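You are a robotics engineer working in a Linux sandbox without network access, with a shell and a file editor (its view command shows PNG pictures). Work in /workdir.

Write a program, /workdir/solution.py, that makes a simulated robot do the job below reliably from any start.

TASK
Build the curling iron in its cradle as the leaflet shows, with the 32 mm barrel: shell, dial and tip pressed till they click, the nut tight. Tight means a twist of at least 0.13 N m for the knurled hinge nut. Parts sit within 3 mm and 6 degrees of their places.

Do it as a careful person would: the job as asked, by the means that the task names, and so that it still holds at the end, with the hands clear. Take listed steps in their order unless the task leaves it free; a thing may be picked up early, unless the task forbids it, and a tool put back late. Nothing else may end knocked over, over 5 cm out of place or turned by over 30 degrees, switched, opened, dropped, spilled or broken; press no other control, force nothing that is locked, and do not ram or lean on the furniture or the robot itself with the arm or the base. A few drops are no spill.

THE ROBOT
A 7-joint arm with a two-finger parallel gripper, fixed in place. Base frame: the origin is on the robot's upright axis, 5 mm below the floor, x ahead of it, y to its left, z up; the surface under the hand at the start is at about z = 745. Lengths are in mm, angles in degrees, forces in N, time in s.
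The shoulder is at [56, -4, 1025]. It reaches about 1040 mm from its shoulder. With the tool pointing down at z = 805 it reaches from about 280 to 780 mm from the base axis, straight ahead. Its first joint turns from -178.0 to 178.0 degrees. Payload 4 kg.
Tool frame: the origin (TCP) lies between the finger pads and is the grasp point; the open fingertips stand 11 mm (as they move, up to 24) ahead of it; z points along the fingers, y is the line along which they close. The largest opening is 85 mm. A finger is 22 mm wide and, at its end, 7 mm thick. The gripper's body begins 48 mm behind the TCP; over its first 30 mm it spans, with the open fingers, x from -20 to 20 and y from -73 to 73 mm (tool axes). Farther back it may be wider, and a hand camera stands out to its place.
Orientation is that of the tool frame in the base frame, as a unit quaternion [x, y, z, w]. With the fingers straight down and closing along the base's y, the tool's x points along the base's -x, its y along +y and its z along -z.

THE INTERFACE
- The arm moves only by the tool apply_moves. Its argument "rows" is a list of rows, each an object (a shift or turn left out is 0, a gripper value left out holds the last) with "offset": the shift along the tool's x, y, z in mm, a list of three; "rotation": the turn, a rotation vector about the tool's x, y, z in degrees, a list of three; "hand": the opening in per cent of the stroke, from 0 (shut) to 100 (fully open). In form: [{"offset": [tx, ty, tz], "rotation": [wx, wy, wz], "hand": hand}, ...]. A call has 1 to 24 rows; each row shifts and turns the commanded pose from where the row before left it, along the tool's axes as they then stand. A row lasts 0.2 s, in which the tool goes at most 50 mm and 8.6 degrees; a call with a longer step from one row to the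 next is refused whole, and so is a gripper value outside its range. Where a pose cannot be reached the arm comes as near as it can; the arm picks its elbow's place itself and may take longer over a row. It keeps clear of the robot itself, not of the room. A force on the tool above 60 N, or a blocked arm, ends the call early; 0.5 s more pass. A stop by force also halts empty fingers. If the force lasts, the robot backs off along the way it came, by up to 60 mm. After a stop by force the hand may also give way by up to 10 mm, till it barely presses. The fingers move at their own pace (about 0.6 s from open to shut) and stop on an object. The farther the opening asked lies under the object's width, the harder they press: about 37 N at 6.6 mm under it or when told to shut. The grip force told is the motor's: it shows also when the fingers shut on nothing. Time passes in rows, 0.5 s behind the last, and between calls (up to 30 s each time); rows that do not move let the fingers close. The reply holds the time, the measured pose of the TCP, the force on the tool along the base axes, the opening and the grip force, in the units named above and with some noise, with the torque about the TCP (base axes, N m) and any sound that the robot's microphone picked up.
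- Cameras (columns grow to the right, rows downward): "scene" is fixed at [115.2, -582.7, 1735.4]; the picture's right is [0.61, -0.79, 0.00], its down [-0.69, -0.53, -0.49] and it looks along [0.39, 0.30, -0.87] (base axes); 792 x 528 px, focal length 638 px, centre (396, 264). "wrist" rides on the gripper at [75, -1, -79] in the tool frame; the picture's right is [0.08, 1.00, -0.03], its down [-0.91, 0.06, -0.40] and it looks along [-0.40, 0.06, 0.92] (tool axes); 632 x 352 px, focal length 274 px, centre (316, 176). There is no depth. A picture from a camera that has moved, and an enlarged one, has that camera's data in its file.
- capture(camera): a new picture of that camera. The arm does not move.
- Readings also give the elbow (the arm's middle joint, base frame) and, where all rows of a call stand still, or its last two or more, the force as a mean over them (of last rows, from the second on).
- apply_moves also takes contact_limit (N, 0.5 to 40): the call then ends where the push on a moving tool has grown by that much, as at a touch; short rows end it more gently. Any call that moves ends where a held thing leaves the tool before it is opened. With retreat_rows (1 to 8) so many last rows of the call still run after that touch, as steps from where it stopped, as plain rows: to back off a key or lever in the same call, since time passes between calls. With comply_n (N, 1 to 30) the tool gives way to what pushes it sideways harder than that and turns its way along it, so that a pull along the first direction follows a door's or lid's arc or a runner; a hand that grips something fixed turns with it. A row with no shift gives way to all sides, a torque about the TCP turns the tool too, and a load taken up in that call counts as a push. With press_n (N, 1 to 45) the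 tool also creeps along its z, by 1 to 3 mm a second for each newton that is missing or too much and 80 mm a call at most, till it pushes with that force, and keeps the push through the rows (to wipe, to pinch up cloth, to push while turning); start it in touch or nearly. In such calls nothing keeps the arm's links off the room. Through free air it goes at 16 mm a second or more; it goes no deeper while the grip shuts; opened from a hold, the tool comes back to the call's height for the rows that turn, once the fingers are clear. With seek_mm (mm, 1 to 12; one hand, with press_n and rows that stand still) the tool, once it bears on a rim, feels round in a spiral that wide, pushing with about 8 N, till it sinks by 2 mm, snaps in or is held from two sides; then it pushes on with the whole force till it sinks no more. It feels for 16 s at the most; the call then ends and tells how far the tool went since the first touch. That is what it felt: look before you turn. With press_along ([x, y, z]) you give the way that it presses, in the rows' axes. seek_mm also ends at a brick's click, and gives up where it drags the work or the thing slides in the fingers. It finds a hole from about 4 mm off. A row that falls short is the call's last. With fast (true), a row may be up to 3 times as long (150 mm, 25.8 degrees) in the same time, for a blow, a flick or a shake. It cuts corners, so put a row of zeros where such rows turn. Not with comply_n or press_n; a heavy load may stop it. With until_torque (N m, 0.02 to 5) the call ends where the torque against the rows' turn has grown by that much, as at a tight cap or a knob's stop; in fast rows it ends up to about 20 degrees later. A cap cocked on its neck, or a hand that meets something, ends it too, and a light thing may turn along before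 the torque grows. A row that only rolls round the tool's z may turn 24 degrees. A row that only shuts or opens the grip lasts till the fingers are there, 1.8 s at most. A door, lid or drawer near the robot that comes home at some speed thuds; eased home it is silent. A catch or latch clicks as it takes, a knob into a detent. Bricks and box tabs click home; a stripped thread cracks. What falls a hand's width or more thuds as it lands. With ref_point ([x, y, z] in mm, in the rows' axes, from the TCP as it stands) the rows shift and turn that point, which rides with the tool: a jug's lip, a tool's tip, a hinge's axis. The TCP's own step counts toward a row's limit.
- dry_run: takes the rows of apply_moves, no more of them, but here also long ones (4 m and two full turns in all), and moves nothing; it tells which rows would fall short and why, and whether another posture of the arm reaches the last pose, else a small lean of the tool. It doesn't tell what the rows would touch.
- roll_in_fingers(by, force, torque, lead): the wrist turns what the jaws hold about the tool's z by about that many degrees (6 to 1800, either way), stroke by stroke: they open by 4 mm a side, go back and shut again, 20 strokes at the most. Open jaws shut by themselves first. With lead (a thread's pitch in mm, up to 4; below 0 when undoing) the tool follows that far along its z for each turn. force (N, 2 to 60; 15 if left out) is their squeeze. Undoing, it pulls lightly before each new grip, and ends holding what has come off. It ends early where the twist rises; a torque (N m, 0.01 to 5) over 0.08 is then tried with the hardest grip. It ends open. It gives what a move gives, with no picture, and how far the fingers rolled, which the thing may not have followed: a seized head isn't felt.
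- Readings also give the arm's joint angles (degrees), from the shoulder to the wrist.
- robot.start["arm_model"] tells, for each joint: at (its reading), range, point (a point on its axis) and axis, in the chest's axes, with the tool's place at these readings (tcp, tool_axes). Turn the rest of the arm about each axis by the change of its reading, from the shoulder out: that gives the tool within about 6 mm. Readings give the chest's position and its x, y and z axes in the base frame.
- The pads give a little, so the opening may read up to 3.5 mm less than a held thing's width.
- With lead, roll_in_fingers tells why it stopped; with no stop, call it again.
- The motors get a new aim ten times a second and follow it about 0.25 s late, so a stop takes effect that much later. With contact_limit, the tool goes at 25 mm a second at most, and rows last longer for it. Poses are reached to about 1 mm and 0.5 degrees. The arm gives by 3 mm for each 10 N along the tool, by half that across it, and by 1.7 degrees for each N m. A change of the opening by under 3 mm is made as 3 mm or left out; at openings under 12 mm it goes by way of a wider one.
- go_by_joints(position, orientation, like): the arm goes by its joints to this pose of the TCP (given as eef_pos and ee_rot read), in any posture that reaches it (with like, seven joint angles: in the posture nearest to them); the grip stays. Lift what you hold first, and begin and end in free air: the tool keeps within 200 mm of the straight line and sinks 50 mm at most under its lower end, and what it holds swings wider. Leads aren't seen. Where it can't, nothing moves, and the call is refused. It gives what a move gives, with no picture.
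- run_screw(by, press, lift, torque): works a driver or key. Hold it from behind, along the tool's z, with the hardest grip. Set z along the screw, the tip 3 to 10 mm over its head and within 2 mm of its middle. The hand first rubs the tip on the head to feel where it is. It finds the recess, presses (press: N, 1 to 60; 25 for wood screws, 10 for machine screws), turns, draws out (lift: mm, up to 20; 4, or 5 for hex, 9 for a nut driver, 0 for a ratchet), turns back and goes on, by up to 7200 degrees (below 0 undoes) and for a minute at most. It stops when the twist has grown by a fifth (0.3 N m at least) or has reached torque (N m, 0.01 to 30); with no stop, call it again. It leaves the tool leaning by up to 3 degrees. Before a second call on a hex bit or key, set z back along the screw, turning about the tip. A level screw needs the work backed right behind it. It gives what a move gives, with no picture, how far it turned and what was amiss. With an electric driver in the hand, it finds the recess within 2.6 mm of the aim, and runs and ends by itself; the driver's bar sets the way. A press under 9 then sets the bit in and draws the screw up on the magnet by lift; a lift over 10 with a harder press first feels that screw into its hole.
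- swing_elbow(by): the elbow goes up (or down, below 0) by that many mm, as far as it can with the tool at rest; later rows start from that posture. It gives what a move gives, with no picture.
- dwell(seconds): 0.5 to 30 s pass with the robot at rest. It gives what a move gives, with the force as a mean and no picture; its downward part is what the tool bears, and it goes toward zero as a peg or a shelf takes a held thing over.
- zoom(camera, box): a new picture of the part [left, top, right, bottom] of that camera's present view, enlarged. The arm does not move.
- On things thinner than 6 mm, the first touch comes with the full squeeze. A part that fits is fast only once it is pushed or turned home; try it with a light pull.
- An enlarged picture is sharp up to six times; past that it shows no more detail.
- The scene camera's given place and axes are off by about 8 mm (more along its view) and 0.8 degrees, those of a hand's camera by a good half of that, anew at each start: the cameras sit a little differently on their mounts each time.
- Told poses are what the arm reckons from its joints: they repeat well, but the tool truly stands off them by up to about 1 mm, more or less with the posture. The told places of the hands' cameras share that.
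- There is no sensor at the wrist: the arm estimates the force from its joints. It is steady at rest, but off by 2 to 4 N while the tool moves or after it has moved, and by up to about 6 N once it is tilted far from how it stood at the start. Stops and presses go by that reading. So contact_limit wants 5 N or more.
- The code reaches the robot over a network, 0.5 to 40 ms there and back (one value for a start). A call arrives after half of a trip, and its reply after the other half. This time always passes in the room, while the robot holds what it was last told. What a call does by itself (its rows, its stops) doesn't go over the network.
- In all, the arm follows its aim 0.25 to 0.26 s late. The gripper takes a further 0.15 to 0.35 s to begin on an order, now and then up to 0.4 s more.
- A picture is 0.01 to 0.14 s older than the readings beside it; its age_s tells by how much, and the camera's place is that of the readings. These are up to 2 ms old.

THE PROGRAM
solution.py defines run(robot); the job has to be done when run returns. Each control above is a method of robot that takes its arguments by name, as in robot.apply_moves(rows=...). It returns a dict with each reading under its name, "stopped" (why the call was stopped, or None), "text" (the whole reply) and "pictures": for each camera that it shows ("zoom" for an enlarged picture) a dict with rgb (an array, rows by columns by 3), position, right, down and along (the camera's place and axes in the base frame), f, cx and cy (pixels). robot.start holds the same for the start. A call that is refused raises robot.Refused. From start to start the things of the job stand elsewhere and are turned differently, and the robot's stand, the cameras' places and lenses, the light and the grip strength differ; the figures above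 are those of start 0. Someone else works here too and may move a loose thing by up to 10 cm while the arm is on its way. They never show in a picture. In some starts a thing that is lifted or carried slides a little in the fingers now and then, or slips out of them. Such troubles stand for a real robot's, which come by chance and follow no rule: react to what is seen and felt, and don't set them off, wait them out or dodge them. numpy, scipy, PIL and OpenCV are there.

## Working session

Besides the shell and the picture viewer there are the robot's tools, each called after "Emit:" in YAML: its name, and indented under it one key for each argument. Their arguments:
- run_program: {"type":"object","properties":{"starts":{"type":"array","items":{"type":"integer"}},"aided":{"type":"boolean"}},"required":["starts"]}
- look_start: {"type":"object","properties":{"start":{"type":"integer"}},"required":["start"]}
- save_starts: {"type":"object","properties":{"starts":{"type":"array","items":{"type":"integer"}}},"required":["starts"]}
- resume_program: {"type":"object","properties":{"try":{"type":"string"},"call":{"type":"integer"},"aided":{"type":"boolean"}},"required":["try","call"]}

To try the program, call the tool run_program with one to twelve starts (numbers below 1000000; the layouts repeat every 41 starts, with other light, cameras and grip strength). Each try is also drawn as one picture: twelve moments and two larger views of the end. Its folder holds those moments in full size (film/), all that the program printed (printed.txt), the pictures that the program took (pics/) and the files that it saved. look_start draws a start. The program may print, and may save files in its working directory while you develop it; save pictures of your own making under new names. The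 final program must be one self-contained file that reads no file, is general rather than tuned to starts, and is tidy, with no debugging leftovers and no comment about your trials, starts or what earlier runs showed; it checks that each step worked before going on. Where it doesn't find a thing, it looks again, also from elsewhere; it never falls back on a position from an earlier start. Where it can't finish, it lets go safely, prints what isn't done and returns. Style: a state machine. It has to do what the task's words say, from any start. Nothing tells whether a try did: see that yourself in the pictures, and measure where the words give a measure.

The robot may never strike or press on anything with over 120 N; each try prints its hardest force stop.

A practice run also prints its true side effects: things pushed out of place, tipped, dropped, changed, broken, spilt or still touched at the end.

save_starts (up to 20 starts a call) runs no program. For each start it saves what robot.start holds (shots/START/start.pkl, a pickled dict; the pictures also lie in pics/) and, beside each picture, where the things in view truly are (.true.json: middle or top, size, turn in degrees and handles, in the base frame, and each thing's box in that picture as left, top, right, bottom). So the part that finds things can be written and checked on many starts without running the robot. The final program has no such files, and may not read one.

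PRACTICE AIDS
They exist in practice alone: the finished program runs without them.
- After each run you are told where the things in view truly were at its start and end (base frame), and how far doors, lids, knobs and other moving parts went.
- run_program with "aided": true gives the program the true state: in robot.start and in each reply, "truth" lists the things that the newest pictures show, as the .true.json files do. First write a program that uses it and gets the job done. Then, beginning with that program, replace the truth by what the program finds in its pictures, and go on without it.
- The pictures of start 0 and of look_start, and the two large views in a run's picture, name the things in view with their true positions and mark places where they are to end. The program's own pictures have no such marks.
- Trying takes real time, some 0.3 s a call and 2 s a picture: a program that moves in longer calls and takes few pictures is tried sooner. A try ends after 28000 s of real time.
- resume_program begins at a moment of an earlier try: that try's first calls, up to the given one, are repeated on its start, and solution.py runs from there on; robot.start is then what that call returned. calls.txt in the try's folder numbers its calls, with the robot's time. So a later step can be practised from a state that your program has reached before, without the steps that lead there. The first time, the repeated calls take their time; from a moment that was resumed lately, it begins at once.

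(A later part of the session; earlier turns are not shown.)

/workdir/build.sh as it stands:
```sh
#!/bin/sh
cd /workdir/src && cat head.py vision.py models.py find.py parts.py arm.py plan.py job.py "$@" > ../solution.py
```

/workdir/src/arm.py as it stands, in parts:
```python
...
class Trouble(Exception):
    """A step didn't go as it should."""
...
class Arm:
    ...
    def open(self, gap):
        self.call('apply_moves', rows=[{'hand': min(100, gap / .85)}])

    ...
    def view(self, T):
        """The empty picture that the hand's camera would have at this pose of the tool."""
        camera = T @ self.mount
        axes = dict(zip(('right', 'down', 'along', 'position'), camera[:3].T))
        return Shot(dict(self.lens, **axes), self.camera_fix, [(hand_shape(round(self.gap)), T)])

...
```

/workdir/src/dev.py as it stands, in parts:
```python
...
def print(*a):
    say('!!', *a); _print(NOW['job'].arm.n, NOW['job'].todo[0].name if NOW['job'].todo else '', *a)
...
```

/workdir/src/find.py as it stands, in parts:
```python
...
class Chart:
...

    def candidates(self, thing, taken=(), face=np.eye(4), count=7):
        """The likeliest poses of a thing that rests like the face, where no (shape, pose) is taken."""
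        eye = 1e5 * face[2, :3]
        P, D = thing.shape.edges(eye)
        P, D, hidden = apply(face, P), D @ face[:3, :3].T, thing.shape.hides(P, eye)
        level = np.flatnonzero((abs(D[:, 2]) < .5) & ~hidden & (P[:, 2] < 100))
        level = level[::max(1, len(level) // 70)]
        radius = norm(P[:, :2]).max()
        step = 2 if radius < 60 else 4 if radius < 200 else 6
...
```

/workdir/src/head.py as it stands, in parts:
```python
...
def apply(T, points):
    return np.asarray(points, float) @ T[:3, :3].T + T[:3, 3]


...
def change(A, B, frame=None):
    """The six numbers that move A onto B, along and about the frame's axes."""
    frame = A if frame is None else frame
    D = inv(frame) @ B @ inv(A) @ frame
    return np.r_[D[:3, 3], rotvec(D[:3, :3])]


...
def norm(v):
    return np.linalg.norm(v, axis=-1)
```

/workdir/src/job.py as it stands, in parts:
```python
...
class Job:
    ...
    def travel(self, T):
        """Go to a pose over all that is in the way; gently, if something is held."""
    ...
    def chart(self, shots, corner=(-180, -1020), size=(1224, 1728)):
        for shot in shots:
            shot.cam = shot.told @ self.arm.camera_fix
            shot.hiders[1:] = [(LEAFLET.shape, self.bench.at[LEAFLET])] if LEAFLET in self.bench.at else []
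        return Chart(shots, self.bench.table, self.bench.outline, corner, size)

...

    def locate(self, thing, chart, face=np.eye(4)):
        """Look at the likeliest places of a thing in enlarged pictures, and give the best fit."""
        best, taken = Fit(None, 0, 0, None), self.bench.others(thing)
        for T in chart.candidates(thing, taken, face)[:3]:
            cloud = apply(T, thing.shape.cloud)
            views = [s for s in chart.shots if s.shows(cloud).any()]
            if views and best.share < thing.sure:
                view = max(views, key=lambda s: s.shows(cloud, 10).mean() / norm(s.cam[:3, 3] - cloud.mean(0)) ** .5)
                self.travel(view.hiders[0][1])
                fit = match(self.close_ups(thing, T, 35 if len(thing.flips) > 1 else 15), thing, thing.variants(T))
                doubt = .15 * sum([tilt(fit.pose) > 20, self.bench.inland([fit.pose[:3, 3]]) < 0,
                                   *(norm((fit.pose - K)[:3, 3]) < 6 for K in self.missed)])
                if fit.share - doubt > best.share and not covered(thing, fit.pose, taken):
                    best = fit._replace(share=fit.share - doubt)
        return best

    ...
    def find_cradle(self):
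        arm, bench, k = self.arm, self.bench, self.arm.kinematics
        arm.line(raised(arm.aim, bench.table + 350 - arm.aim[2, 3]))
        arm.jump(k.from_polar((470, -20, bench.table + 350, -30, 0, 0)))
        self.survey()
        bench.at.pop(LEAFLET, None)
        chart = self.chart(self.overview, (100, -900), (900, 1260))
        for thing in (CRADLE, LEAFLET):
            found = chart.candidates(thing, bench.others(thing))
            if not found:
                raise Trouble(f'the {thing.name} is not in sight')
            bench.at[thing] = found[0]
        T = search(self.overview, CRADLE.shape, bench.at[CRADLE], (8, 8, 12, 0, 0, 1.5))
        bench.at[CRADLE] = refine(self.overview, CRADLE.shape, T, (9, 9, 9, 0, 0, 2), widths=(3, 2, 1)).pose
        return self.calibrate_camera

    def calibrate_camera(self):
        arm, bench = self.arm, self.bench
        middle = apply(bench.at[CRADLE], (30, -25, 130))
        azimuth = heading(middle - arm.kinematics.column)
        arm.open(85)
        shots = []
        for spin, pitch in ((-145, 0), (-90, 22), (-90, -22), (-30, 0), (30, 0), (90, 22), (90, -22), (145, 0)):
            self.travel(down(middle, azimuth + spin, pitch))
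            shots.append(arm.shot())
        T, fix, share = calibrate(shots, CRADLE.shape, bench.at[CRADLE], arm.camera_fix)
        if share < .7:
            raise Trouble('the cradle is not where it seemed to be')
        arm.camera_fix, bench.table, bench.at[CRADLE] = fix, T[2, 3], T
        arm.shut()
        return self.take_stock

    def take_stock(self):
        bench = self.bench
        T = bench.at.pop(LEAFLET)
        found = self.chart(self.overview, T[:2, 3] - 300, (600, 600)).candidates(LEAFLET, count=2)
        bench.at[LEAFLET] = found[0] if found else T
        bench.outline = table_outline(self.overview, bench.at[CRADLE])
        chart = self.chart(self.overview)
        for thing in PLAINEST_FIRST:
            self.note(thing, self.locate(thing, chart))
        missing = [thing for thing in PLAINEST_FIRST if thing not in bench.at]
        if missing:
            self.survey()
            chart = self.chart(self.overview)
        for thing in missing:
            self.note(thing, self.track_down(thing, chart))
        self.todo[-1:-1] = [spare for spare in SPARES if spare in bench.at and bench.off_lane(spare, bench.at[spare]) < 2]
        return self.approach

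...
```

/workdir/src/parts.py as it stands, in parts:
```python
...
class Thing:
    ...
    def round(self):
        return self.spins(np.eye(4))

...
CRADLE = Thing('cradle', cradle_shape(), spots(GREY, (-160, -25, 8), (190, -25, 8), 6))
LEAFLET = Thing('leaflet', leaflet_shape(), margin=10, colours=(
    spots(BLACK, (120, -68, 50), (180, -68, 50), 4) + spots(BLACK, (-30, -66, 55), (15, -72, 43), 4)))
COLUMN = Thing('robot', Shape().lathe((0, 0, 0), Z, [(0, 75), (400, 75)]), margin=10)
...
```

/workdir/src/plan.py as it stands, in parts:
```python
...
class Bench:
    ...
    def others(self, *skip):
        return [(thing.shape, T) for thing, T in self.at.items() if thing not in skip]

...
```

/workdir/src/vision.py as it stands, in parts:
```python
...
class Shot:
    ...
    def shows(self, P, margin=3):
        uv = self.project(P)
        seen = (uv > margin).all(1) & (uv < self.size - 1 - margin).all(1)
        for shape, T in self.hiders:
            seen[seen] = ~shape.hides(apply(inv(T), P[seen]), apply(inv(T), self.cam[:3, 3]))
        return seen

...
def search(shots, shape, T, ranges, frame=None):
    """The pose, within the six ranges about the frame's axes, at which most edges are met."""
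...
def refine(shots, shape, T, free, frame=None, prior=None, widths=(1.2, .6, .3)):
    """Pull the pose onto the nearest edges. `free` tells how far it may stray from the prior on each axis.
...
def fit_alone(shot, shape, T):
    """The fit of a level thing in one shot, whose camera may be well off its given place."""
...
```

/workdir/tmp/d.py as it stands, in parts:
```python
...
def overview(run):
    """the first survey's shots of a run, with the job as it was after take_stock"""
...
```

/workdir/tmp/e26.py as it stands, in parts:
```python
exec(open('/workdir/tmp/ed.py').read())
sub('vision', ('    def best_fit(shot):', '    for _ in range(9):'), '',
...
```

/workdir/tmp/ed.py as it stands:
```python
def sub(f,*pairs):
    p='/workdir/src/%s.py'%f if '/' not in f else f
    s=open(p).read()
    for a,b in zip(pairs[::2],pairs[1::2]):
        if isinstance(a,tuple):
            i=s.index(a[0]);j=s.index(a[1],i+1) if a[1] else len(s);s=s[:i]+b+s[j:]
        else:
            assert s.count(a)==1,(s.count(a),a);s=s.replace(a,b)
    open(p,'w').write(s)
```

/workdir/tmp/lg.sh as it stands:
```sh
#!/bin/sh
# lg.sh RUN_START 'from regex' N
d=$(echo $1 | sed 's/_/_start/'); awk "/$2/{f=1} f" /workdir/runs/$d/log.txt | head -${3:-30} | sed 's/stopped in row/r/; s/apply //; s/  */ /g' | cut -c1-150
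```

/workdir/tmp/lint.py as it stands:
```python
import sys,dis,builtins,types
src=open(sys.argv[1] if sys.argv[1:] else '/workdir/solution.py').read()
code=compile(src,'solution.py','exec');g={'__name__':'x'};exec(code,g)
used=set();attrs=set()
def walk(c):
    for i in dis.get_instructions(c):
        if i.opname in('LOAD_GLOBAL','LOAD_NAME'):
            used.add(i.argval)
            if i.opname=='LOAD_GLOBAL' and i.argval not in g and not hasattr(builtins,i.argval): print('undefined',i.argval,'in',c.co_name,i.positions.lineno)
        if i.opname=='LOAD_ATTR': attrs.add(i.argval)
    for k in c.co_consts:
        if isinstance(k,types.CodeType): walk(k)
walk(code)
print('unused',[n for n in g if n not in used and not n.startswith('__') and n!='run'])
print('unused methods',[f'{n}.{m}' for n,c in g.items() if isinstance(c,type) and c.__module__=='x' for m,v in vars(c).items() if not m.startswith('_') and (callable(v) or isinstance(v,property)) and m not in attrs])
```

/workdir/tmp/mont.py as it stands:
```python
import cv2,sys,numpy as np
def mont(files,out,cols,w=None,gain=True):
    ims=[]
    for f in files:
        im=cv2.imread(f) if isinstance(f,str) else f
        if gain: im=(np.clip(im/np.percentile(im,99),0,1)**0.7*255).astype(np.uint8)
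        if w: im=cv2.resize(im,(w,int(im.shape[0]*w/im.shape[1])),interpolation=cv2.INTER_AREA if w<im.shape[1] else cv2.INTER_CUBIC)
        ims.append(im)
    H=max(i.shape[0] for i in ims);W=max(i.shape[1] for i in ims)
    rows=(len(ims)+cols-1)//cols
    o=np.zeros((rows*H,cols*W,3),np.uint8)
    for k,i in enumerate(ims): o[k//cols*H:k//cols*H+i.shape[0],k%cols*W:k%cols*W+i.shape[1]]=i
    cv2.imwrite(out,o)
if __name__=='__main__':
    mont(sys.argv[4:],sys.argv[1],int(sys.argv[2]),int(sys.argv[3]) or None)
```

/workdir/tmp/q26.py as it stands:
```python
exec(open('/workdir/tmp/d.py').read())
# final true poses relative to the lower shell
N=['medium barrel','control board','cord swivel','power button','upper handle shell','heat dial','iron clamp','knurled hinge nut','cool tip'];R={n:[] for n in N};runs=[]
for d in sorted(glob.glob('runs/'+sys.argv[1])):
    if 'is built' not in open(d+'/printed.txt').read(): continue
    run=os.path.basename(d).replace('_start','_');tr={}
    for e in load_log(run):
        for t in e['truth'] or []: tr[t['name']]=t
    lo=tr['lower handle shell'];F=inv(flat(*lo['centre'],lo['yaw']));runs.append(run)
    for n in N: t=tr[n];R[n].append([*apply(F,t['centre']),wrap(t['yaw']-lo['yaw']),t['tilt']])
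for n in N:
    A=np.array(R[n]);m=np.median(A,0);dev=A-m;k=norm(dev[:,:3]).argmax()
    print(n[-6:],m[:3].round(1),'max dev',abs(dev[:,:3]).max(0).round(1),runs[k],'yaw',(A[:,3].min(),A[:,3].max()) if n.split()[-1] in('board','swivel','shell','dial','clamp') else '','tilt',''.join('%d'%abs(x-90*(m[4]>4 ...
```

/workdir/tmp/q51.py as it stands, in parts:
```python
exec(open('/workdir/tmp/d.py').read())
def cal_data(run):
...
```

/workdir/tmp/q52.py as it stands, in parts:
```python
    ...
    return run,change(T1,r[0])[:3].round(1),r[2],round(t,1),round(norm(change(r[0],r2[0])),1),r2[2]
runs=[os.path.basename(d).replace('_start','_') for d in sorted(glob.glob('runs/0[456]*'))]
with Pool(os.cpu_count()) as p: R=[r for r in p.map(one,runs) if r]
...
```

```bash
cd /workdir && cat > tmp/e27.py <<'EOF'
exec(open('/workdir/tmp/ed.py').read())
sub('find', '    def candidates(self', '''    def view_of(self, thing, T):
        """The shot that shows a thing at this pose best."""
        cloud = apply(T, thing.shape.cloud)
        return max(self.shots, key=lambda s: s.shows(cloud, 10).mean() / norm(s.cam[:3, 3] - cloud.mean(0)) ** .5)

    def candidates(self''')
sub('job', ('            cloud = apply(T, thing.shape.cloud)\n            views', '                self.travel(view.hiders'), '''            view = chart.view_of(thing, T)
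            if best.share < thing.sure and view.shows(apply(T, thing.shape.cloud)).any():
''',
('        for thing in (CRADLE, LEAFLET):', '        return self.calibrate_camera'), '''        for thing in (CRADLE, LEAFLET):
            found = [T for T in chart.candidates(thing, bench.others(thing))
                     if all(norm(change(T, K)) > 20 for K in self.missed[-1:])]
            if not found:
                raise Trouble(f'the {thing.name} is not in sight')
            bench.at[thing] = max(found[:4], key=lambda T: fit_alone(chart.view_of(thing, T), thing.shape, T).share
                                  + .08 * (T is found[0]))
        T = search(self.overview, CRADLE.shape, bench.at[CRADLE], (8, 8, 12, 0, 0, 1.5))
        bench.at[CRADLE] = refine(self.overview, CRADLE.shape, T, (9, 9, 9, 0, 0, 2), widths=(3, 2, 1)).pose
''',
'''            raise Trouble('the cradle is not where''', '''            self.missed.append(bench.at[CRADLE])
            raise Trouble('the cradle is not where''',
'''        arm.camera_fix, bench.table, bench.at[CRADLE] = fix, T[2, 3], T
''', '''        arm.camera_fix, bench.table, bench.at[CRADLE], self.missed = fix, T[2, 3], T, []
''',
'''        T = bench.at.pop(LEAFLET)
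        found = self.chart(self.overview, T[:2, 3] - 300, (600, 600)).candidates(LEAFLET, count=2)
''','''        T = bench.at.pop(LEAFLET)
        found = self.chart(self.overview, T[:2, 3] - 300, (600, 600)).candidates(LEAFLET, count=2)
''')
EOF
python3 tmp/e27.py; OMP_NUM_THREADS=1 OPENBLAS_NUM_THREADS=1 timeout 579 python3 tmp/q53.py | sed 's/array//g; s/np.float64//g'; sed -n '/^class Bench/,/def inland/p' src/plan.py
```

```text
[3.01 2.43 5.61 0.31 0.26 0.29]
87
('050_125', ([ 5.4, -2.6, -1.7, -1.1, -0.9,  0.6]), ([  4.,  -7., -15.,   0.]), ([ 0., -0.,  2., -0.]), (1.0), (0.1))
('050_126', ([  2.4,  10.2, -14.8,   0.3,   0.4,  -0.3]), ([ -1.,   5., -16.,  -0.]), ([ 9., -4.,  8., -1.]), (1.0), (0.1))
('050_127', ([ 2.7,  0.2, 22.9, -0.6, -0.7, -0.9]), ([ 8., -9., 16., -1.]), ([ 8., -2.,  2., -1.]), (1.0), (0.1))
('050_129', ([-17.8,  -8.7,  -7. ,  -0.5,   0.3,   0.3]), ([-7., -9.,  4.,  1.]), ([ -9., -13.,   1.,   0.]), (1.0), (0.1))
('050_131', ([ 2.3, 19. ,  0.1,  0.6, -0.6, -1.1]), ([12., -7., -4., -1.]), ([ 20., -13.,  -1.,  -2.]), (1.0), (0.1))
('050_134', ([ 9.8,  5.4, -1.7,  0.3, -0.9,  0.3]), ([ 1.,  1., -6.,  0.]), ([ 2.,  1.,  3., -0.]), (1.0), (0.1))

('059_226', ([-15.4,  17.4,  13. ,  -1.3,  -0.1,   0.9]), ([ 35., -12.,   6.,   1.]), ([ 47., -24.,  -4.,  -0.]), (1.0), (0.1))
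('054_180', ([  5.2, -14. ,   5.9,  -0.9,   1.2,  -0.2]), ([-30.,  14.,  14.,  -0.]), ([ 1., 23., -6.,  0.]), (1.0), (0.0))
('063_261', ([16.3, 12. ,  0.2,  1.4,  1.9, -0.8]), ([-8., 31.,  1., -1.]), ([-2., 29., -0., -3.]), (1.0), (0.1))
('052_138', ([-15.2,   4.5,   6.6,  -0.6,  -0.5,   1.1]), ([ 16., -24., -11.,   1.]), ([ -6., -16.,  -1.,  -2.]), (1.0), (0.1))

('057_216', ([ -3.4,  13.9, -19.6,   0.3,  -1.6,  -0.5]), ([  7., -16.,  -6.,  -0.]), ([ 526., -363.,    3.,   92.]), (1.0), (0.1))
('059_223', ([  1.4,  -2.9, -23.8,  -0.7,   1. ,  -0.4]), ([ -1.,  12., -15.,  -1.]), ([-151.,   10.,   -0.,   -2.]), (1.0), (0.1))
('059_226', ([-15.4,  17.4,  13. ,  -1.3,  -0.1,   0.9]), ([ 35., -12.,   6.,   1.]), ([ 47., -24.,  -4.,  -0.]), (1.0), (0.1))
('057_218', ([-15.8,  -9. , -14.4,  -0.1,  -1.3,   0.4]), ([-20., -19.,  11.,   1.]), ([-25., -26.,  -4.,   1.]), (1.0), (0.1))
('059_222', ([  4.2,  -8.7, -12. ,   0.8,   1.1,   1.5]), ([-9., 20., -6.,  1.]), ([-25.,  18.,   5.,   1.]), (1.0), (0.1))
('063_261', ([16.3, 12. ,  0.2,  1.4,  1.9, -0.8]), ([-8., 31.,  1., -1.]), ([-2., 29., -0., -3.]), (1.0), (0.1))
('062_249', ([ 8.6,  8.1, -3.4, -1. ,  0.4,  0.7]), ([18., 14., -0., -0.]), ([27.,  3.,  0.,  1.]), (1.0), (0.0))
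('059_221', ([ 9.6, -8.8, 10.7, -0.3,  0.7, -0.9]), ([-4., 14., 11., -0.]), ([-10.,  23.,  -7.,  -1.]), (1.0), (0.1))
class Bench:
    """Where the things stand, and where there is room between them."""

    def __init__(self, kinematics):
        self.kinematics = kinematics
        self.table = 740.
        self.at = {COLUMN: pose(kinematics.column + self.table * Z)}
        self.outline = None

    def inland(self, points):
```

```bash
cd /workdir && cat > tmp/e28.py <<'EOF'
exec(open('/workdir/tmp/ed.py').read())
sub('job', 
('        bench.at.pop(LEAFLET, None)\n        chart = self.chart(self.overview, (100', '        T = search(self.overview'), '''        self.spot(CRADLE, LEAFLET)
''',
'''            self.missed.append(bench.at[CRADLE])
''', '',
'''        arm.camera_fix, bench.table, bench.at[CRADLE], self.missed = fix, T[2, 3], T, []
''','''        arm.camera_fix, bench.table, bench.at[CRADLE] = fix, T[2, 3], T
''', 
('        T = bench.at.pop(LEAFLET)\n', '        bench.outline = table_outline'), '        self.spot(LEAFLET)\n',
'    def locate(self', '''    def spot(self, *things):
        """Find large things in the pictures of the whole table."""
        bench = self.bench
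        bench.at.pop(LEAFLET, None)
        chart = self.chart(self.overview, (100, -900), (900, 1260))
        for thing in things:
            found = chart.candidates(thing, bench.others(thing))[:4]
            shares = [fit_alone(chart.view_of(thing, T), thing.shape, T).share + .1 * (T is found[0]) for T in found]
            if max(shares, default=0) < .55:
                raise Trouble(f'the {thing.name} is not in sight')
            bench.at[thing] = found[np.argmax(shares)]

    def locate(self''')
EOF
python3 tmp/e28.py; cat > tmp/q55.py <<'EOF'
exec(open('/workdir/tmp/d.py').read())
from multiprocessing import Pool
_f=fit_alone;SS=[]
def fit_alone(*a):
    f=_f(*a);SS.append(round(float(f.share),2));return f
def one(run):
    try: j=overview(run)
    except Exception as e: return None
    if run in('063_266','062_249'): return None
    b=j.bench;L1=b.at[LEAFLET];b.at={k:b.at[k] for k in (COLUMN,CRADLE)};b.outline=None;SS.clear()
    j.spot(LEAFLET)
    return run,change(L1,b.at[LEAFLET])[[0,1,2,5]].round(),list(SS)
runs=[os.path.basename(d).replace('_start','_') for d in sorted(glob.glob('runs/0[456]*'))]
with Pool(2) as p: R=[r for r in p.map(one,runs) if r]
print(len(R))
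print(*sorted(R,key=lambda r:-norm(r[1]))[:5],sep='\n');print()
print(*sorted(R,key=lambda r:r[2][0]-max(r[2][1:]))[:5],sep='\n')
EOF
OMP_NUM_THREADS=1 OPENBLAS_NUM_THREADS=1 timeout 579 python3 tmp/q55.py | sed 's/array//g; s/np.float64//g'
```

```text
102
('063_263', ([-12.,   0.,  -0.,  -0.]), [1.0, 0.97, 0.87, 0.9])
('052_141', ([-9.,  0., -0., -0.]), [1.0, 0.83, 0.4, 0.42])
('062_246', ([ 9., -0.,  0.,  0.]), [1.0, 1.0, 1.0, 0.84])
('044_96', ([ 8., -0.,  0.,  0.]), [1.0, 0.89, 0.89, 0.72])
('045_27', ([-8.,  0., -0., -0.]), [1.0, 0.74, 0.76, 0.5])

('056_205', ([ 0.,  0.,  0., -0.]), [1.0, 1.0, 0.88, 1.0])
('059_223', ([-1.,  0.,  0., -0.]), [1.0, 0.85, 0.93, 1.0])
('062_246', ([ 9., -0.,  0.,  0.]), [1.0, 1.0, 1.0, 0.84])
('050_129', ([ 0., -0.,  0.,  0.]), [0.94, 0.73, 0.93, 0.92])
('063_249', ([ 0., -0.,  0.,  0.]), [1.0, 0.99, 0.39, 0.46])
```

```bash
cd /workdir && ./build.sh dev.py && python3 tmp/lint.py; rm -rf src_bak7; cp -r src src_bak7
```

```text
unused ['os']
unused methods ['Job.twist', 'Job.press', 'Job.lay', 'Job.screw']
```

Emit:
run_program:
  starts: [266,269,270,271,272,273,287,288,289,290,291,292]
  aided: true

```text
start 266: the program ran to its end; ended at 967 s after 717 calls; force stops 0; side effects: none; picture: runs/064_start266/film.png
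truly, at the start (base frame, mm): lower handle shell middle [376.0, -597.0, 767.0], turned -77.0 degrees; medium barrel middle [686.0, 31.0, 759.0], turned 62.0 degrees; control board middle [544.0, -389.0, 760.0], turned 77.0 degrees; cord swivel middle [256.0, -467.0, 751.0], turned -40.0 degrees; power button middle [171.0, -467.0, 752.0], turned 105.0 degrees; iron clamp middle [410.0, -171.0, 756.0], turned -93.0 degrees; upper handle shell middle [177.0, -575.0, 751.0], turned -125.0 degrees; heat dial middle [585.0, -76.0, 750.0], turned -83.0 degrees; knurled hinge nut middle [708.0, 176.0, 750.0], turned 101.0 degrees; cool tip middle [583.0, 200.0, 758.0], turned 172.0 degrees; leaflet middle [713.0, -465.0, 875.0], turned -115.0 degrees; thin barrel middle [554.0, 46.0, 757.0], turned 69.0 degrees; thick barrel middle [732.0, -73.0, 762.0], turned 56.0 degrees
truly, at the end (base frame, mm): lower handle shell middle [483.0, -345.0, 784.0], turned -122.0 degrees; medium barrel middle [559.0, -222.0, 777.0], turned -129.0 degrees; cord swivel middle [431.0, -428.0, 776.0], turned -122.0 degrees; power button middle [462.0, -382.0, 789.0], turned 162.0 degrees; iron clamp middle [504.0, -279.0, 786.0], turned -122.0 degrees; upper handle shell middle [476.0, -356.0, 785.0], turned -122.0 degrees; heat dial middle [493.0, -331.0, 801.0], turned -122.0 degrees; knurled hinge nut middle [530.0, -270.0, 805.0], turned 160.0 degrees; cool tip middle [611.0, -137.0, 777.0], turned -79.0 degrees
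538 nut approach: the nut is no longer where it was
717  The curling iron is built.
cpu 59

start 269: the program ran to its end; ended at 1033 s after 714 calls; force stops 0; side effects: none; picture: runs/064_start269/film.png
truly, at the start (base frame, mm): lower handle shell middle [107.0, -577.0, 764.0], turned -83.0 degrees; medium barrel middle [562.0, -7.0, 757.0], turned 63.0 degrees; control board middle [206.0, -434.0, 758.0], turned -180.0 degrees; cord swivel middle [369.0, -522.0, 749.0], turned -40.0 degrees; power button middle [513.0, -306.0, 749.0], turned 58.0 degrees; iron clamp middle [289.0, -173.0, 753.0], turned -122.0 degrees; upper handle shell middle [261.0, -627.0, 748.0], turned -167.0 degrees; heat dial middle [398.0, 49.0, 747.0], turned -133.0 degrees; knurled hinge nut middle [188.0, -357.0, 747.0], turned -35.0 degrees; cool tip middle [474.0, 116.0, 755.0], turned 139.0 degrees
truly, at the end (base frame, mm): lower handle shell middle [399.0, -360.0, 781.0], turned -122.0 degrees; medium barrel middle [476.0, -239.0, 774.0], turned -134.0 degrees; cord swivel middle [347.0, -443.0, 774.0], turned -122.0 degrees; power button middle [376.0, -398.0, 786.0], turned 115.0 degrees; iron clamp middle [420.0, -295.0, 783.0], turned -123.0 degrees; upper handle shell middle [392.0, -372.0, 783.0], turned -122.0 degrees; heat dial middle [408.0, -347.0, 798.0], turned -122.0 degrees; knurled hinge nut middle [446.0, -286.0, 803.0], turned 24.0 degrees; cool tip middle [528.0, -154.0, 774.0], turned -8.0 degrees; leaflet middle [640.0, -478.0, 873.0], turned -134.0 degrees
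261 swivel approach: the swivel is no longer where it was
714  The curling iron is built.
cpu 62

start 270: the program ran to its end; ended at 1105 s after 840 calls; force stops 0; side effects: none; picture: runs/064_start270/film.png
truly, at the start (base frame, mm): lower handle shell middle [214.0, -688.0, 770.0], turned -136.0 degrees; medium barrel middle [631.0, -185.0, 762.0], turned 46.0 degrees; control board middle [233.0, -300.0, 763.0], turned 20.0 degrees; cord swivel middle [130.0, -494.0, 754.0], turned -149.0 degrees; power button middle [747.0, -91.0, 755.0], turned 102.0 degrees; iron clamp middle [311.0, -334.0, 759.0], turned -142.0 degrees; upper handle shell middle [324.0, -781.0, 754.0], turned -114.0 degrees; heat dial middle [49.0, -588.0, 752.0], turned 160.0 degrees; knurled hinge nut middle [449.0, -153.0, 752.0], turned 144.0 degrees; cool tip middle [556.0, -11.0, 761.0], turned 165.0 degrees
truly, at the end (base frame, mm): lower handle shell middle [384.0, -479.0, 787.0], turned -136.0 degrees; medium barrel middle [488.0, -380.0, 780.0], turned 140.0 degrees; cord swivel middle [313.0, -548.0, 779.0], turned -136.0 degrees; iron clamp middle [421.0, -421.0, 789.0], turned -137.0 degrees; upper handle shell middle [374.0, -489.0, 788.0], turned -136.0 degrees; heat dial middle [396.0, -469.0, 804.0], turned -136.0 degrees; knurled hinge nut middle [448.0, -419.0, 808.0], turned -166.0 degrees; cool tip middle [560.0, -311.0, 779.0], turned 156.0 degrees
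696 nut carry: the nut slid in the fingers
840  The curling iron is built.
cpu 61

start 271: the program ran to its end; ended at 1035 s after 713 calls; force stops 0; side effects: none; picture: runs/064_start271/film.png
truly, at the start (base frame, mm): lower handle shell middle [364.0, -721.0, 758.0], turned -23.0 degrees; medium barrel middle [658.0, -112.0, 750.0], turned 57.0 degrees; control board middle [145.0, -421.0, 752.0], turned 65.0 degrees; cord swivel middle [522.0, -2.0, 742.0], turned -84.0 degrees; power button middle [103.0, -574.0, 743.0], turned 30.0 degrees; iron clamp middle [344.0, -216.0, 747.0], turned -102.0 degrees; upper handle shell middle [233.0, -610.0, 742.0], turned -122.0 degrees; heat dial middle [93.0, -725.0, 741.0], turned -52.0 degrees; knurled hinge nut middle [620.0, 55.0, 741.0], turned 73.0 degrees; cool tip middle [649.0, 100.0, 749.0], turned -176.0 degrees; thin barrel middle [637.0, -7.0, 749.0], turned 41.0 degrees
truly, at the end (base frame, mm): lower handle shell middle [435.0, -415.0, 775.0], turned -133.0 degrees; cord swivel middle [369.0, -487.0, 767.0], turned -133.0 degrees; power button middle [406.0, -448.0, 780.0], turned 78.0 degrees; iron clamp middle [467.0, -354.0, 777.0], turned -133.0 degrees; upper handle shell middle [426.0, -425.0, 776.0], turned -133.0 degrees; heat dial middle [446.0, -404.0, 792.0], turned -132.0 degrees; knurled hinge nut middle [495.0, -350.0, 796.0], turned 120.0 degrees; leaflet middle [626.0, -493.0, 866.0], turned -136.0 degrees
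713  The curling iron is built.
cpu 61

start 272: the program ran to its end; ended at 1025 s after 725 calls; force stops 0; side effects: none; picture: runs/064_start272/film.png
truly, at the start (base frame, mm): lower handle shell middle [316.0, -695.0, 761.0], turned 132.0 degrees; medium barrel middle [586.0, -103.0, 753.0], turned 46.0 degrees; control board middle [25.0, -462.0, 754.0], turned -110.0 degrees; cord swivel middle [165.0, -231.0, 745.0], turned -139.0 degrees; power button middle [356.0, -85.0, 746.0], turned -136.0 degrees; iron clamp middle [282.0, -268.0, 750.0], turned -142.0 degrees; upper handle shell middle [29.0, -698.0, 745.0], turned 10.0 degrees; heat dial middle [384.0, -106.0, 743.0], turned 54.0 degrees; knurled hinge nut middle [145.0, -453.0, 743.0], turned -160.0 degrees; cool tip middle [442.0, -9.0, 752.0], turned -178.0 degrees
truly, at the end (base frame, mm): lower handle shell middle [335.0, -405.0, 778.0], turned -136.0 degrees; medium barrel middle [439.0, -304.0, 771.0], turned -141.0 degrees; cord swivel middle [265.0, -474.0, 770.0], turned -135.0 degrees; power button middle [305.0, -436.0, 783.0], turned -92.0 degrees; iron clamp middle [372.0, -346.0, 780.0], turned -136.0 degrees; upper handle shell middle [325.0, -414.0, 779.0], turned -135.0 degrees; heat dial middle [347.0, -394.0, 795.0], turned -136.0 degrees; knurled hinge nut middle [398.0, -343.0, 799.0], turned -114.0 degrees; cool tip middle [510.0, -235.0, 771.0], turned -65.0 degrees
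725  The curling iron is built.
cpu 61

start 273: the program ran to its end; ended at 992 s after 692 calls; force stops 0; side effects: none; picture: runs/064_start273/film.png
truly, at the start (base frame, mm): lower handle shell middle [391.0, -513.0, 765.0], turned 39.0 degrees; medium barrel middle [621.0, -16.0, 757.0], turned 60.0 degrees; control board middle [93.0, -508.0, 758.0], turned -151.0 degrees; cord swivel middle [165.0, -358.0, 749.0], turned -7.0 degrees; power button middle [444.0, -59.0, 750.0], turned -167.0 degrees; iron clamp middle [283.0, -187.0, 754.0], turned -101.0 degrees; upper handle shell middle [261.0, -573.0, 749.0], turned -123.0 degrees; heat dial middle [296.0, -673.0, 747.0], turned -35.0 degrees; knurled hinge nut middle [545.0, 202.0, 747.0], turned 109.0 degrees; cool tip middle [513.0, 115.0, 756.0], turned 162.0 degrees; thin barrel middle [569.0, 62.0, 755.0], turned 52.0 degrees; thick barrel middle [720.0, -88.0, 760.0], turned 28.0 degrees
truly, at the end (base frame, mm): lower handle shell middle [421.0, -345.0, 782.0], turned -124.0 degrees; medium barrel middle [501.0, -226.0, 775.0], turned 157.0 degrees; cord swivel middle [366.0, -428.0, 774.0], turned -122.0 degrees; power button middle [397.0, -382.0, 787.0], turned -112.0 degrees; iron clamp middle [444.0, -281.0, 784.0], turned -125.0 degrees; upper handle shell middle [413.0, -357.0, 783.0], turned -124.0 degrees; heat dial middle [430.0, -333.0, 799.0], turned -124.0 degrees; knurled hinge nut middle [470.0, -273.0, 803.0], turned 166.0 degrees; cool tip middle [557.0, -144.0, 775.0], turned 169.0 degrees; leaflet middle [662.0, -443.0, 873.0], turned -127.0 degrees
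692  The curling iron is built.
cpu 57

start 287: the program ran to its end; ended at 1043 s after 723 calls; force stops 0; side effects: none; picture: runs/064_start287/film.png
truly, at the start (base frame, mm): lower handle shell middle [649.0, -541.0, 769.0], turned -119.0 degrees; medium barrel middle [582.0, 131.0, 761.0], turned 78.0 degrees; control board middle [418.0, -504.0, 763.0], turned -120.0 degrees; cord swivel middle [647.0, -274.0, 754.0], turned 130.0 degrees; power button middle [550.0, -446.0, 754.0], turned 54.0 degrees; iron clamp middle [392.0, -220.0, 758.0], turned -77.0 degrees; upper handle shell middle [498.0, -544.0, 753.0], turned -114.0 degrees; heat dial middle [640.0, 15.0, 752.0], turned 147.0 degrees; knurled hinge nut middle [487.0, 310.0, 752.0], turned 162.0 degrees; cool tip middle [453.0, 186.0, 760.0], turned -147.0 degrees
truly, at the end (base frame, mm): lower handle shell middle [582.0, -242.0, 786.0], turned -98.0 degrees; medium barrel middle [602.0, -100.0, 779.0], turned -105.0 degrees; cord swivel middle [569.0, -340.0, 778.0], turned -98.0 degrees; power button middle [577.0, -285.0, 791.0], turned 91.0 degrees; iron clamp middle [575.0, -174.0, 788.0], turned -98.0 degrees; upper handle shell middle [580.0, -256.0, 787.0], turned -98.0 degrees; heat dial middle [585.0, -226.0, 803.0], turned -98.0 degrees; cool tip middle [616.0, -1.0, 779.0], turned -31.0 degrees
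723  The curling iron is built.
cpu 71

start 288: the program ran to its end; ended at 1182 s after 896 calls; force stops 0; side effects: none; picture: runs/064_start288/film.png
truly, at the start (base frame, mm): lower handle shell middle [555.0, -524.0, 765.0], turned 100.0 degrees; medium barrel middle [517.0, 282.0, 757.0], turned 91.0 degrees; control board middle [397.0, -456.0, 758.0], turned 124.0 degrees; cord swivel middle [324.0, -371.0, 749.0], turned -83.0 degrees; power button middle [399.0, 121.0, 750.0], turned -108.0 degrees; iron clamp middle [377.0, -111.0, 754.0], turned 107.0 degrees; upper handle shell middle [725.0, -413.0, 749.0], turned -129.0 degrees; heat dial middle [377.0, 191.0, 747.0], turned -119.0 degrees; knurled hinge nut middle [444.0, -369.0, 747.0], turned 62.0 degrees; cool tip middle [341.0, 275.0, 756.0], turned -139.0 degrees
truly, at the end (base frame, mm): lower handle shell middle [542.0, -159.0, 782.0], turned -93.0 degrees; medium barrel middle [549.0, -15.0, 775.0], turned -173.0 degrees; cord swivel middle [538.0, -258.0, 774.0], turned -93.0 degrees; iron clamp middle [528.0, -91.0, 784.0], turned -93.0 degrees; upper handle shell middle [541.0, -172.0, 783.0], turned -93.0 degrees; heat dial middle [544.0, -142.0, 799.0], turned -93.0 degrees; knurled hinge nut middle [546.0, -71.0, 803.0], turned 151.0 degrees; cool tip middle [554.0, 85.0, 774.0], turned -177.0 degrees; leaflet middle [752.0, -81.0, 873.0], turned -90.0 degrees
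421 upper shell approach: the upper shell is no longer where it was
548 upper shell approach: the upper shell is no longer where it was
896  The curling iron is built.
cpu 105

start 289: the program ran to its end; ended at 990 s after 718 calls; force stops 0; side effects: none; picture: runs/064_start289/film.png
truly, at the start (base frame, mm): lower handle shell middle [357.0, -253.0, 763.0], turned -27.0 degrees; medium barrel middle [485.0, 352.0, 755.0], turned 91.0 degrees; control board middle [376.0, -341.0, 756.0], turned -44.0 degrees; cord swivel middle [512.0, -389.0, 747.0], turned -114.0 degrees; power button middle [462.0, 499.0, 748.0], turned -158.0 degrees; iron clamp middle [307.0, 35.0, 752.0], turned -85.0 degrees; upper handle shell middle [376.0, -559.0, 747.0], turned -157.0 degrees; heat dial middle [439.0, 143.0, 745.0], turned -97.0 degrees; knurled hinge nut middle [588.0, -192.0, 745.0], turned -18.0 degrees; cool tip middle [348.0, 448.0, 754.0], turned -143.0 degrees; thick barrel middle [559.0, 283.0, 758.0], turned 70.0 degrees; leaflet middle [758.0, -151.0, 871.0], turned -82.0 degrees; thin barrel middle [413.0, 304.0, 753.0], turned 89.0 degrees
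truly, at the end (base frame, mm): lower handle shell middle [526.0, -84.0, 780.0], turned -93.0 degrees; medium barrel middle [533.0, 60.0, 773.0], turned -105.0 degrees; cord swivel middle [522.0, -183.0, 772.0], turned -93.0 degrees; power button middle [525.0, -128.0, 785.0], turned -72.0 degrees; iron clamp middle [513.0, -16.0, 782.0], turned -93.0 degrees; upper handle shell middle [526.0, -98.0, 781.0], turned -93.0 degrees; heat dial middle [527.0, -68.0, 797.0], turned -93.0 degrees; knurled hinge nut middle [531.0, 4.0, 801.0], turned 71.0 degrees; cool tip middle [537.0, 160.0, 772.0], turned -26.0 degrees; leaflet middle [758.0, -151.0, 871.0], turned -82.0 degrees
718  The curling iron is built.
cpu 58

start 290: the program ran to its end; ended at 959 s after 682 calls; force stops 0; side effects: none; picture: runs/064_start290/film.png
truly, at the start (base frame, mm): lower handle shell middle [355.0, -708.0, 757.0], turned -11.0 degrees; medium barrel middle [636.0, -7.0, 749.0], turned 49.0 degrees; control board middle [318.0, -511.0, 750.0], turned -2.0 degrees; cord swivel middle [415.0, -104.0, 741.0], turned -51.0 degrees; power button middle [136.0, -463.0, 742.0], turned 93.0 degrees; iron clamp middle [290.0, -321.0, 746.0], turned -112.0 degrees; upper handle shell middle [463.0, -563.0, 741.0], turned -149.0 degrees; heat dial middle [274.0, -211.0, 739.0], turned -101.0 degrees; knurled hinge nut middle [235.0, -502.0, 739.0], turned -24.0 degrees; cool tip middle [577.0, 169.0, 748.0], turned 156.0 degrees; thin barrel middle [600.0, 47.0, 747.0], turned 41.0 degrees; thick barrel middle [753.0, -36.0, 751.0], turned 79.0 degrees
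truly, at the end (base frame, mm): lower handle shell middle [457.0, -375.0, 774.0], turned -123.0 degrees; medium barrel middle [535.0, -255.0, 766.0], turned -136.0 degrees; cord swivel middle [403.0, -459.0, 766.0], turned -123.0 degrees; power button middle [434.0, -412.0, 779.0], turned 150.0 degrees; iron clamp middle [478.0, -311.0, 776.0], turned -123.0 degrees; upper handle shell middle [449.0, -387.0, 775.0], turned -123.0 degrees; heat dial middle [466.0, -362.0, 791.0], turned -123.0 degrees; knurled hinge nut middle [505.0, -301.0, 795.0], turned 36.0 degrees; cool tip middle [590.0, -171.0, 766.0], turned 51.0 degrees
682  The curling iron is built.
cpu 62

start 291: the program ran to its end; ended at 1047 s after 764 calls; force stops 0; side effects: none; picture: runs/064_start291/film.png
truly, at the start (base frame, mm): lower handle shell middle [323.0, -603.0, 763.0], turned -107.0 degrees; medium barrel middle [516.0, -159.0, 755.0], turned 48.0 degrees; control board middle [190.0, -719.0, 756.0], turned 68.0 degrees; cord swivel middle [125.0, -641.0, 747.0], turned -130.0 degrees; power button middle [499.0, 23.0, 748.0], turned 180.0 degrees; iron clamp middle [164.0, -348.0, 752.0], turned 55.0 degrees; upper handle shell middle [226.0, -796.0, 747.0], turned -117.0 degrees; heat dial middle [86.0, -689.0, 746.0], turned -33.0 degrees; knurled hinge nut middle [237.0, -361.0, 746.0], turned 161.0 degrees; cool tip middle [362.0, -68.0, 754.0], turned 176.0 degrees; thick barrel middle [600.0, -247.0, 758.0], turned 73.0 degrees; thin barrel middle [420.0, -111.0, 753.0], turned 40.0 degrees; leaflet middle [578.0, -607.0, 871.0], turned -132.0 degrees
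truly, at the end (base frame, mm): lower handle shell middle [293.0, -488.0, 780.0], turned -130.0 degrees; medium barrel middle [386.0, -378.0, 773.0], turned 150.0 degrees; cord swivel middle [229.0, -564.0, 772.0], turned -130.0 degrees; power button middle [266.0, -521.0, 785.0], turned -132.0 degrees; iron clamp middle [324.0, -427.0, 782.0], turned -131.0 degrees; upper handle shell middle [284.0, -499.0, 781.0], turned -131.0 degrees; heat dial middle [304.0, -476.0, 797.0], turned -131.0 degrees; knurled hinge nut middle [350.0, -421.0, 801.0], turned -145.0 degrees; cool tip middle [451.0, -302.0, 773.0], turned -65.0 degrees
764  The curling iron is built.
cpu 61

start 292: the program ran to its end; ended at 1044 s after 735 calls; force stops 0; side effects: none; picture: runs/064_start292/film.png
truly, at the start (base frame, mm): lower handle shell middle [279.0, -845.0, 769.0], turned 38.0 degrees; medium barrel middle [534.0, -82.0, 762.0], turned 61.0 degrees; control board middle [110.0, -596.0, 763.0], turned -124.0 degrees; cord swivel middle [-12.0, -763.0, 754.0], turned 26.0 degrees; power button middle [383.0, -101.0, 754.0], turned -63.0 degrees; iron clamp middle [237.0, -378.0, 758.0], turned 76.0 degrees; upper handle shell middle [176.0, -684.0, 753.0], turned -165.0 degrees; heat dial middle [21.0, -549.0, 752.0], turned -152.0 degrees; knurled hinge nut middle [370.0, -194.0, 752.0], turned -9.0 degrees; cool tip middle [351.0, -5.0, 760.0], turned 169.0 degrees
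truly, at the end (base frame, mm): lower handle shell middle [348.0, -457.0, 786.0], turned -122.0 degrees; medium barrel middle [424.0, -335.0, 779.0], turned 151.0 degrees; cord swivel middle [297.0, -541.0, 778.0], turned -121.0 degrees; power button middle [326.0, -494.0, 791.0], turned -6.0 degrees; iron clamp middle [369.0, -391.0, 788.0], turned -122.0 degrees; upper handle shell middle [341.0, -469.0, 788.0], turned -121.0 degrees; heat dial middle [358.0, -443.0, 803.0], turned -122.0 degrees; knurled hinge nut middle [395.0, -382.0, 808.0], turned 51.0 degrees; cool tip middle [476.0, -250.0, 779.0], turned -156.0 degrees
735  The curling iron is built.
cpu 70
```

```bash
cd /workdir && python3 tmp/q26.py '06[234]*'; tmp/lg.sh 064_288 'APPROACH upper' 75 | cut -c1-90 | grep -v "locate upper shell . 0.[0-5]"; echo; tmp/lg.sh 063_249 'APPROACH upper' 26 | cut -c1-90
```

```text
barrel [-143.9   -0.2   -7. ] max dev [1.1 2.2 1. ] 062_250 yaw  tilt 0000000000000000000000000000000000
 board [13.4  0.7  1. ] max dev [1.  1.3 1. ] 062_246 yaw (np.float64(-1.0), np.float64(1.0)) tilt 0000000000000000000000000000000000
swivel [99.1  0.7 -8. ] max dev [1.4 1.5 1. ] 064_269 yaw (np.float64(0.0), np.float64(2.0)) tilt 2332020330330233343212400000323134
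button [43.6  1.   5. ] max dev [1.1 1.  1. ] 064_266 yaw  tilt 0010101000010100000000000000000000
 shell [14.1  0.   1. ] max dev [1.  1.1 1. ] 063_268 yaw (np.float64(-1.0), np.float64(1.0)) tilt 0000000000000000000000000000000000
t dial [-16.3   0.7  17. ] max dev [1.3 1.  0. ] 063_267 yaw (np.float64(-1.0), np.float64(1.0)) tilt 0000000000000000000000000000000000
 clamp [-66.4 -16.6   2. ] max dev [1.3 1.6 0. ] 064_271 yaw (np.float64(-1.0), np.float64(0.0)) tilt 1011011210121101012111101111011011
ge nut [-88.    0.1  21. ] max dev [0.9 1.5 1. ] 062_257 yaw  tilt 0000000000000000000000000000000000
ol tip [-243.6   -0.4   -7. ] max dev [1.  3.3 1. ] 062_250 yaw  tilt 0000000000000000000000000000000000
377 t462 cpu46 APPROACH upper shell 
 #76 sight upper shell 2 0.98 [-0.06 -0.45 -0.07 -0. -0. -0.04]
 #77 sight upper shell 3 0.98 [-0.04 -0.24 0.19 -0. -0. 0.02]
387 t473 cpu47 TAKE upper shell polar [697. -42. 767. 64. 27. -13.] final False opening 83
 393 F [-1.02, 1.4, 2.55] gap 37.1 
394 t480 cpu47 SET_DOWN upper shell 
399 t489 cpu48 INSPECT upper shell 
 #78 sight_cradle cradle 1 0.99 [ 0.31 0.39 -0.03 0. -0. -0.01]
 #79 sight_built board 2 0.94 [-0.66 -0.39 0.85 0.19 0.1 0.21]
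 #80 sight_built board 2 0.94 [-0.67 -0.45 0.8 0.26 0.14 0.07]
 #81 sight_cradle cradle 1 0.99 [-0.38 -0.37 0.26 0. 0. 0.01]
 #82 sight_built swivel 2 0.95 [ 0.08 0.07 -0.01 -0.32 0.79 -0.18]
 #83 sight_built swivel 2 0.95 [ 0.1 0.06 -0.02 -0.35 0.74 -0.16]
414 t502 cpu48 APPROACH upper shell 
 #84 sight upper shell 2 0.14 [-0.28 4.59 0.03 0. 0. -0.32]
!! approach: the upper shell is no longer where it was
421 t511 cpu49 RECOVER upper shell 
421 t511 cpu49 APPROACH upper shell 
421 t511 cpu49 LOOK_FOR_PART upper shell 
 #85 locate upper shell 2 0.85 [-0.56 0.67 -0.19 0. -0. -0.15]
 #86 locate upper shell 2 0.67 [ 0.44 -0.56 -0.16 -0. 0. 0.3 ]
 #93 locate upper shell 2 0.61 [ 6.53 -0. -7.61 5.95 -0. 179.9 ]
 #94 locate upper shell 2 0.82 [ 0.92 -1.42 17.18 -180. -0.54 0. ]
 #97 locate upper shell 2 0.86 [ 5.58 -0.92 17.98 -90. 0.51 -0.51]
 #98 locate upper shell 2 0.60 [ -2.98 12.35 17. 180. -0.24 0. ]
 #100 locate upper shell 2 0.87 [ -4.35 -0.03 17.21 -0. -179.85 0. ]
 #101 locate upper shell 2 0.85 [ 2.25 -0.02 17.27 180. 0. 0.1 ]
 #102 locate upper shell 2 0.79 [ 0.93 -0.02 -0.4 -0.69 -0. -180. ]
 #103 locate upper shell 2 0.86 [ 2.42 0.03 -0.4 0. -0.06 -0. ]
 #104 locate upper shell 2 0.84 [ -1.37 0.02 17.18 -180. -0. -0.13]
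 #105 locate upper shell 2 0.77 [ -5.15 0.02 17.18 -180. -0. -0.3 ]
 #106 locate upper shell 1 0.76 [ 7.81 -0.22 0.01 0. -0. 0.68]
 #109 locate upper shell 2 0.99 [ 0.09 0.08 -0.17 -0. -0. 0.21]
534 t617 cpu87 APPROACH upper shell 
 #110 sight upper shell 2 0.98 [ 0.64 -0.62 -0. -0. -0. 0. ]
 #111 sight upper shell 3 0.00 [-6.7 2.12 0. 0. -0. 1.61]
!! approach: the upper shell is no longer where it was
548 t636 cpu89 RECOVER upper shell 
548 t636 cpu89 APPROACH upper shell 
548 t636 cpu89 LOOK_FOR_PART upper shell 
 #112 locate upper shell 1 0.99 [ 0.21 -0.29 -0.15 -0. 0. 0.11]
563 t656 cpu91 APPROACH upper shell 
 #113 sight upper shell 3 0.99 [ 0.71 -0.1 0.07 -0. 0. -0.01]
 #114 sight upper shell 3 0.99 [-0.12 -0.29 0.03 -0. 0. 0.01]
574 t668 cpu93 TAKE upper shell polar [696. -47. 766. 73. 10. -3.] final False opening 50 
 581 F [0.71, 0.43, 0.42] gap 36.0 
582 t676 cpu93 SET_DOWN upper shell 
587 t684 cpu93 INSPECT upper shell 
 #115 sight_cradle cradle 1 0.99 [ 0.26 0.32 -0.22 0. -0. -0.01]
 #116 sight_built board 2 0.92 [-0.58 -0.49 0.78 0.1 0.04 0.45]
 #117 sight_built board 2 0.92 [-0.59 -0.52 0.77 0.05 0.03 0.46]
 #118 sight_cradle cradle 1 1.00 [-0.02 -0.09 -0.02 0. 0. -0.01]
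 #119 sight_built swivel 2 0.96 [-0.05 0.2 0.31 0.07 0.75 -0.26]
 #120 sight_built swivel 2 0.96 [-0.05 0.2 0.31 0.07 0.75 -0.26]
601 t695 cpu93 APPROACH upper shell 
 #121 sight upper shell 2 0.98 [-0.62 1.51 -0.27 -0. -0. -0.09]
 #122 sight upper shell 3 0.99 [ 0.05 -0.11 -0.01 -0. -0. -0.02]
612 t708 cpu95 TAKE upper shell polar [ 662. -42. 765. -111. -0. 0.] final True opening 50
 619 F [-0.46, 1.49, -0.54] gap 36.0 
 #123 sight_held upper shell 3 0.99 [-0.11 0.27 -0. -0. 0. -0.06]
 #124 sight_held upper shell 3 1.00 [-0.01 0.31 -0.52 0. 0.09 -0.06]
624 t718 cpu95 CARRY upper shell 
 #125 sight_held upper shell 3 0.97 [-0. 0.04 -0. -0. 0. -0.03]
 #126 sight_held upper shell 3 0.99 [ 0.06 0.07 -0.63 -0. -0.02 -0.03]

394 t481 cpu50 APPROACH upper shell 
 #77 sight upper shell 2 0.99 [-0.11 -0.63 0.11 -0. 0. -0.04]
 #78 sight upper shell 3 0.00 [ 5.46 -5.77 -0.02 0. -0. 0.92]
!! approach: the upper shell is no longer where it was
406 t495 cpu51 RECOVER upper shell 
406 t495 cpu51 APPROACH upper shell 
406 t495 cpu51 LOOK_FOR_PART upper shell 
 #79 locate upper shell 2 1.00 [-0.24 -0.1 -0.16 -0. -0. 0.01]
424 t513 cpu53 APPROACH upper shell 
 #80 sight upper shell 2 1.00 [-0.23 -0.2 -0.04 -0. -0. -0.01]
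 #81 sight upper shell 3 0.99 [-0.06 -0.29 0.36 -0. 0. 0.01]
434 t525 cpu55 TAKE upper shell polar [714. -45. 759. -72. -28. -9.] final False opening 8
 441 F [-2.79, -0.77, 5.79] gap 35.1 
442 t535 cpu55 SET_DOWN upper shell 
447 t544 cpu55 INSPECT upper shell 
 #82 sight_cradle cradle 1 1.00 [ 0.01 -0.29 0.11 0. 0. -0. ]
 #83 sight_built board 2 0.97 [0.17 0.22 0.51 0.07 0.12 0.48]
 #84 sight_built board 2 0.97 [0.17 0.22 0.51 0.07 0.12 0.48]
 #85 sight_cradle cradle 1 0.99 [-0.06 0.34 0.09 0. 0. 0.01]
 #86 sight_built swivel 2 0.97 [ 0.16 -0.31 0.23 -0.11 0.48 -0.14]
 #87 sight_built swivel 2 0.97 [ 0.18 -0.32 0.18 -0.09 0.31 -0.1 ]
463 t559 cpu56 APPROACH upper shell 
 #88 sight upper shell 2 0.29 [ 2.15 2.57 -0. -0. 0. 2.87]
!! approach: the upper shell is no longer where it was
469 t568 cpu57 RECOVER upper shell 
469 t568 cpu57 APPROACH upper shell 
```

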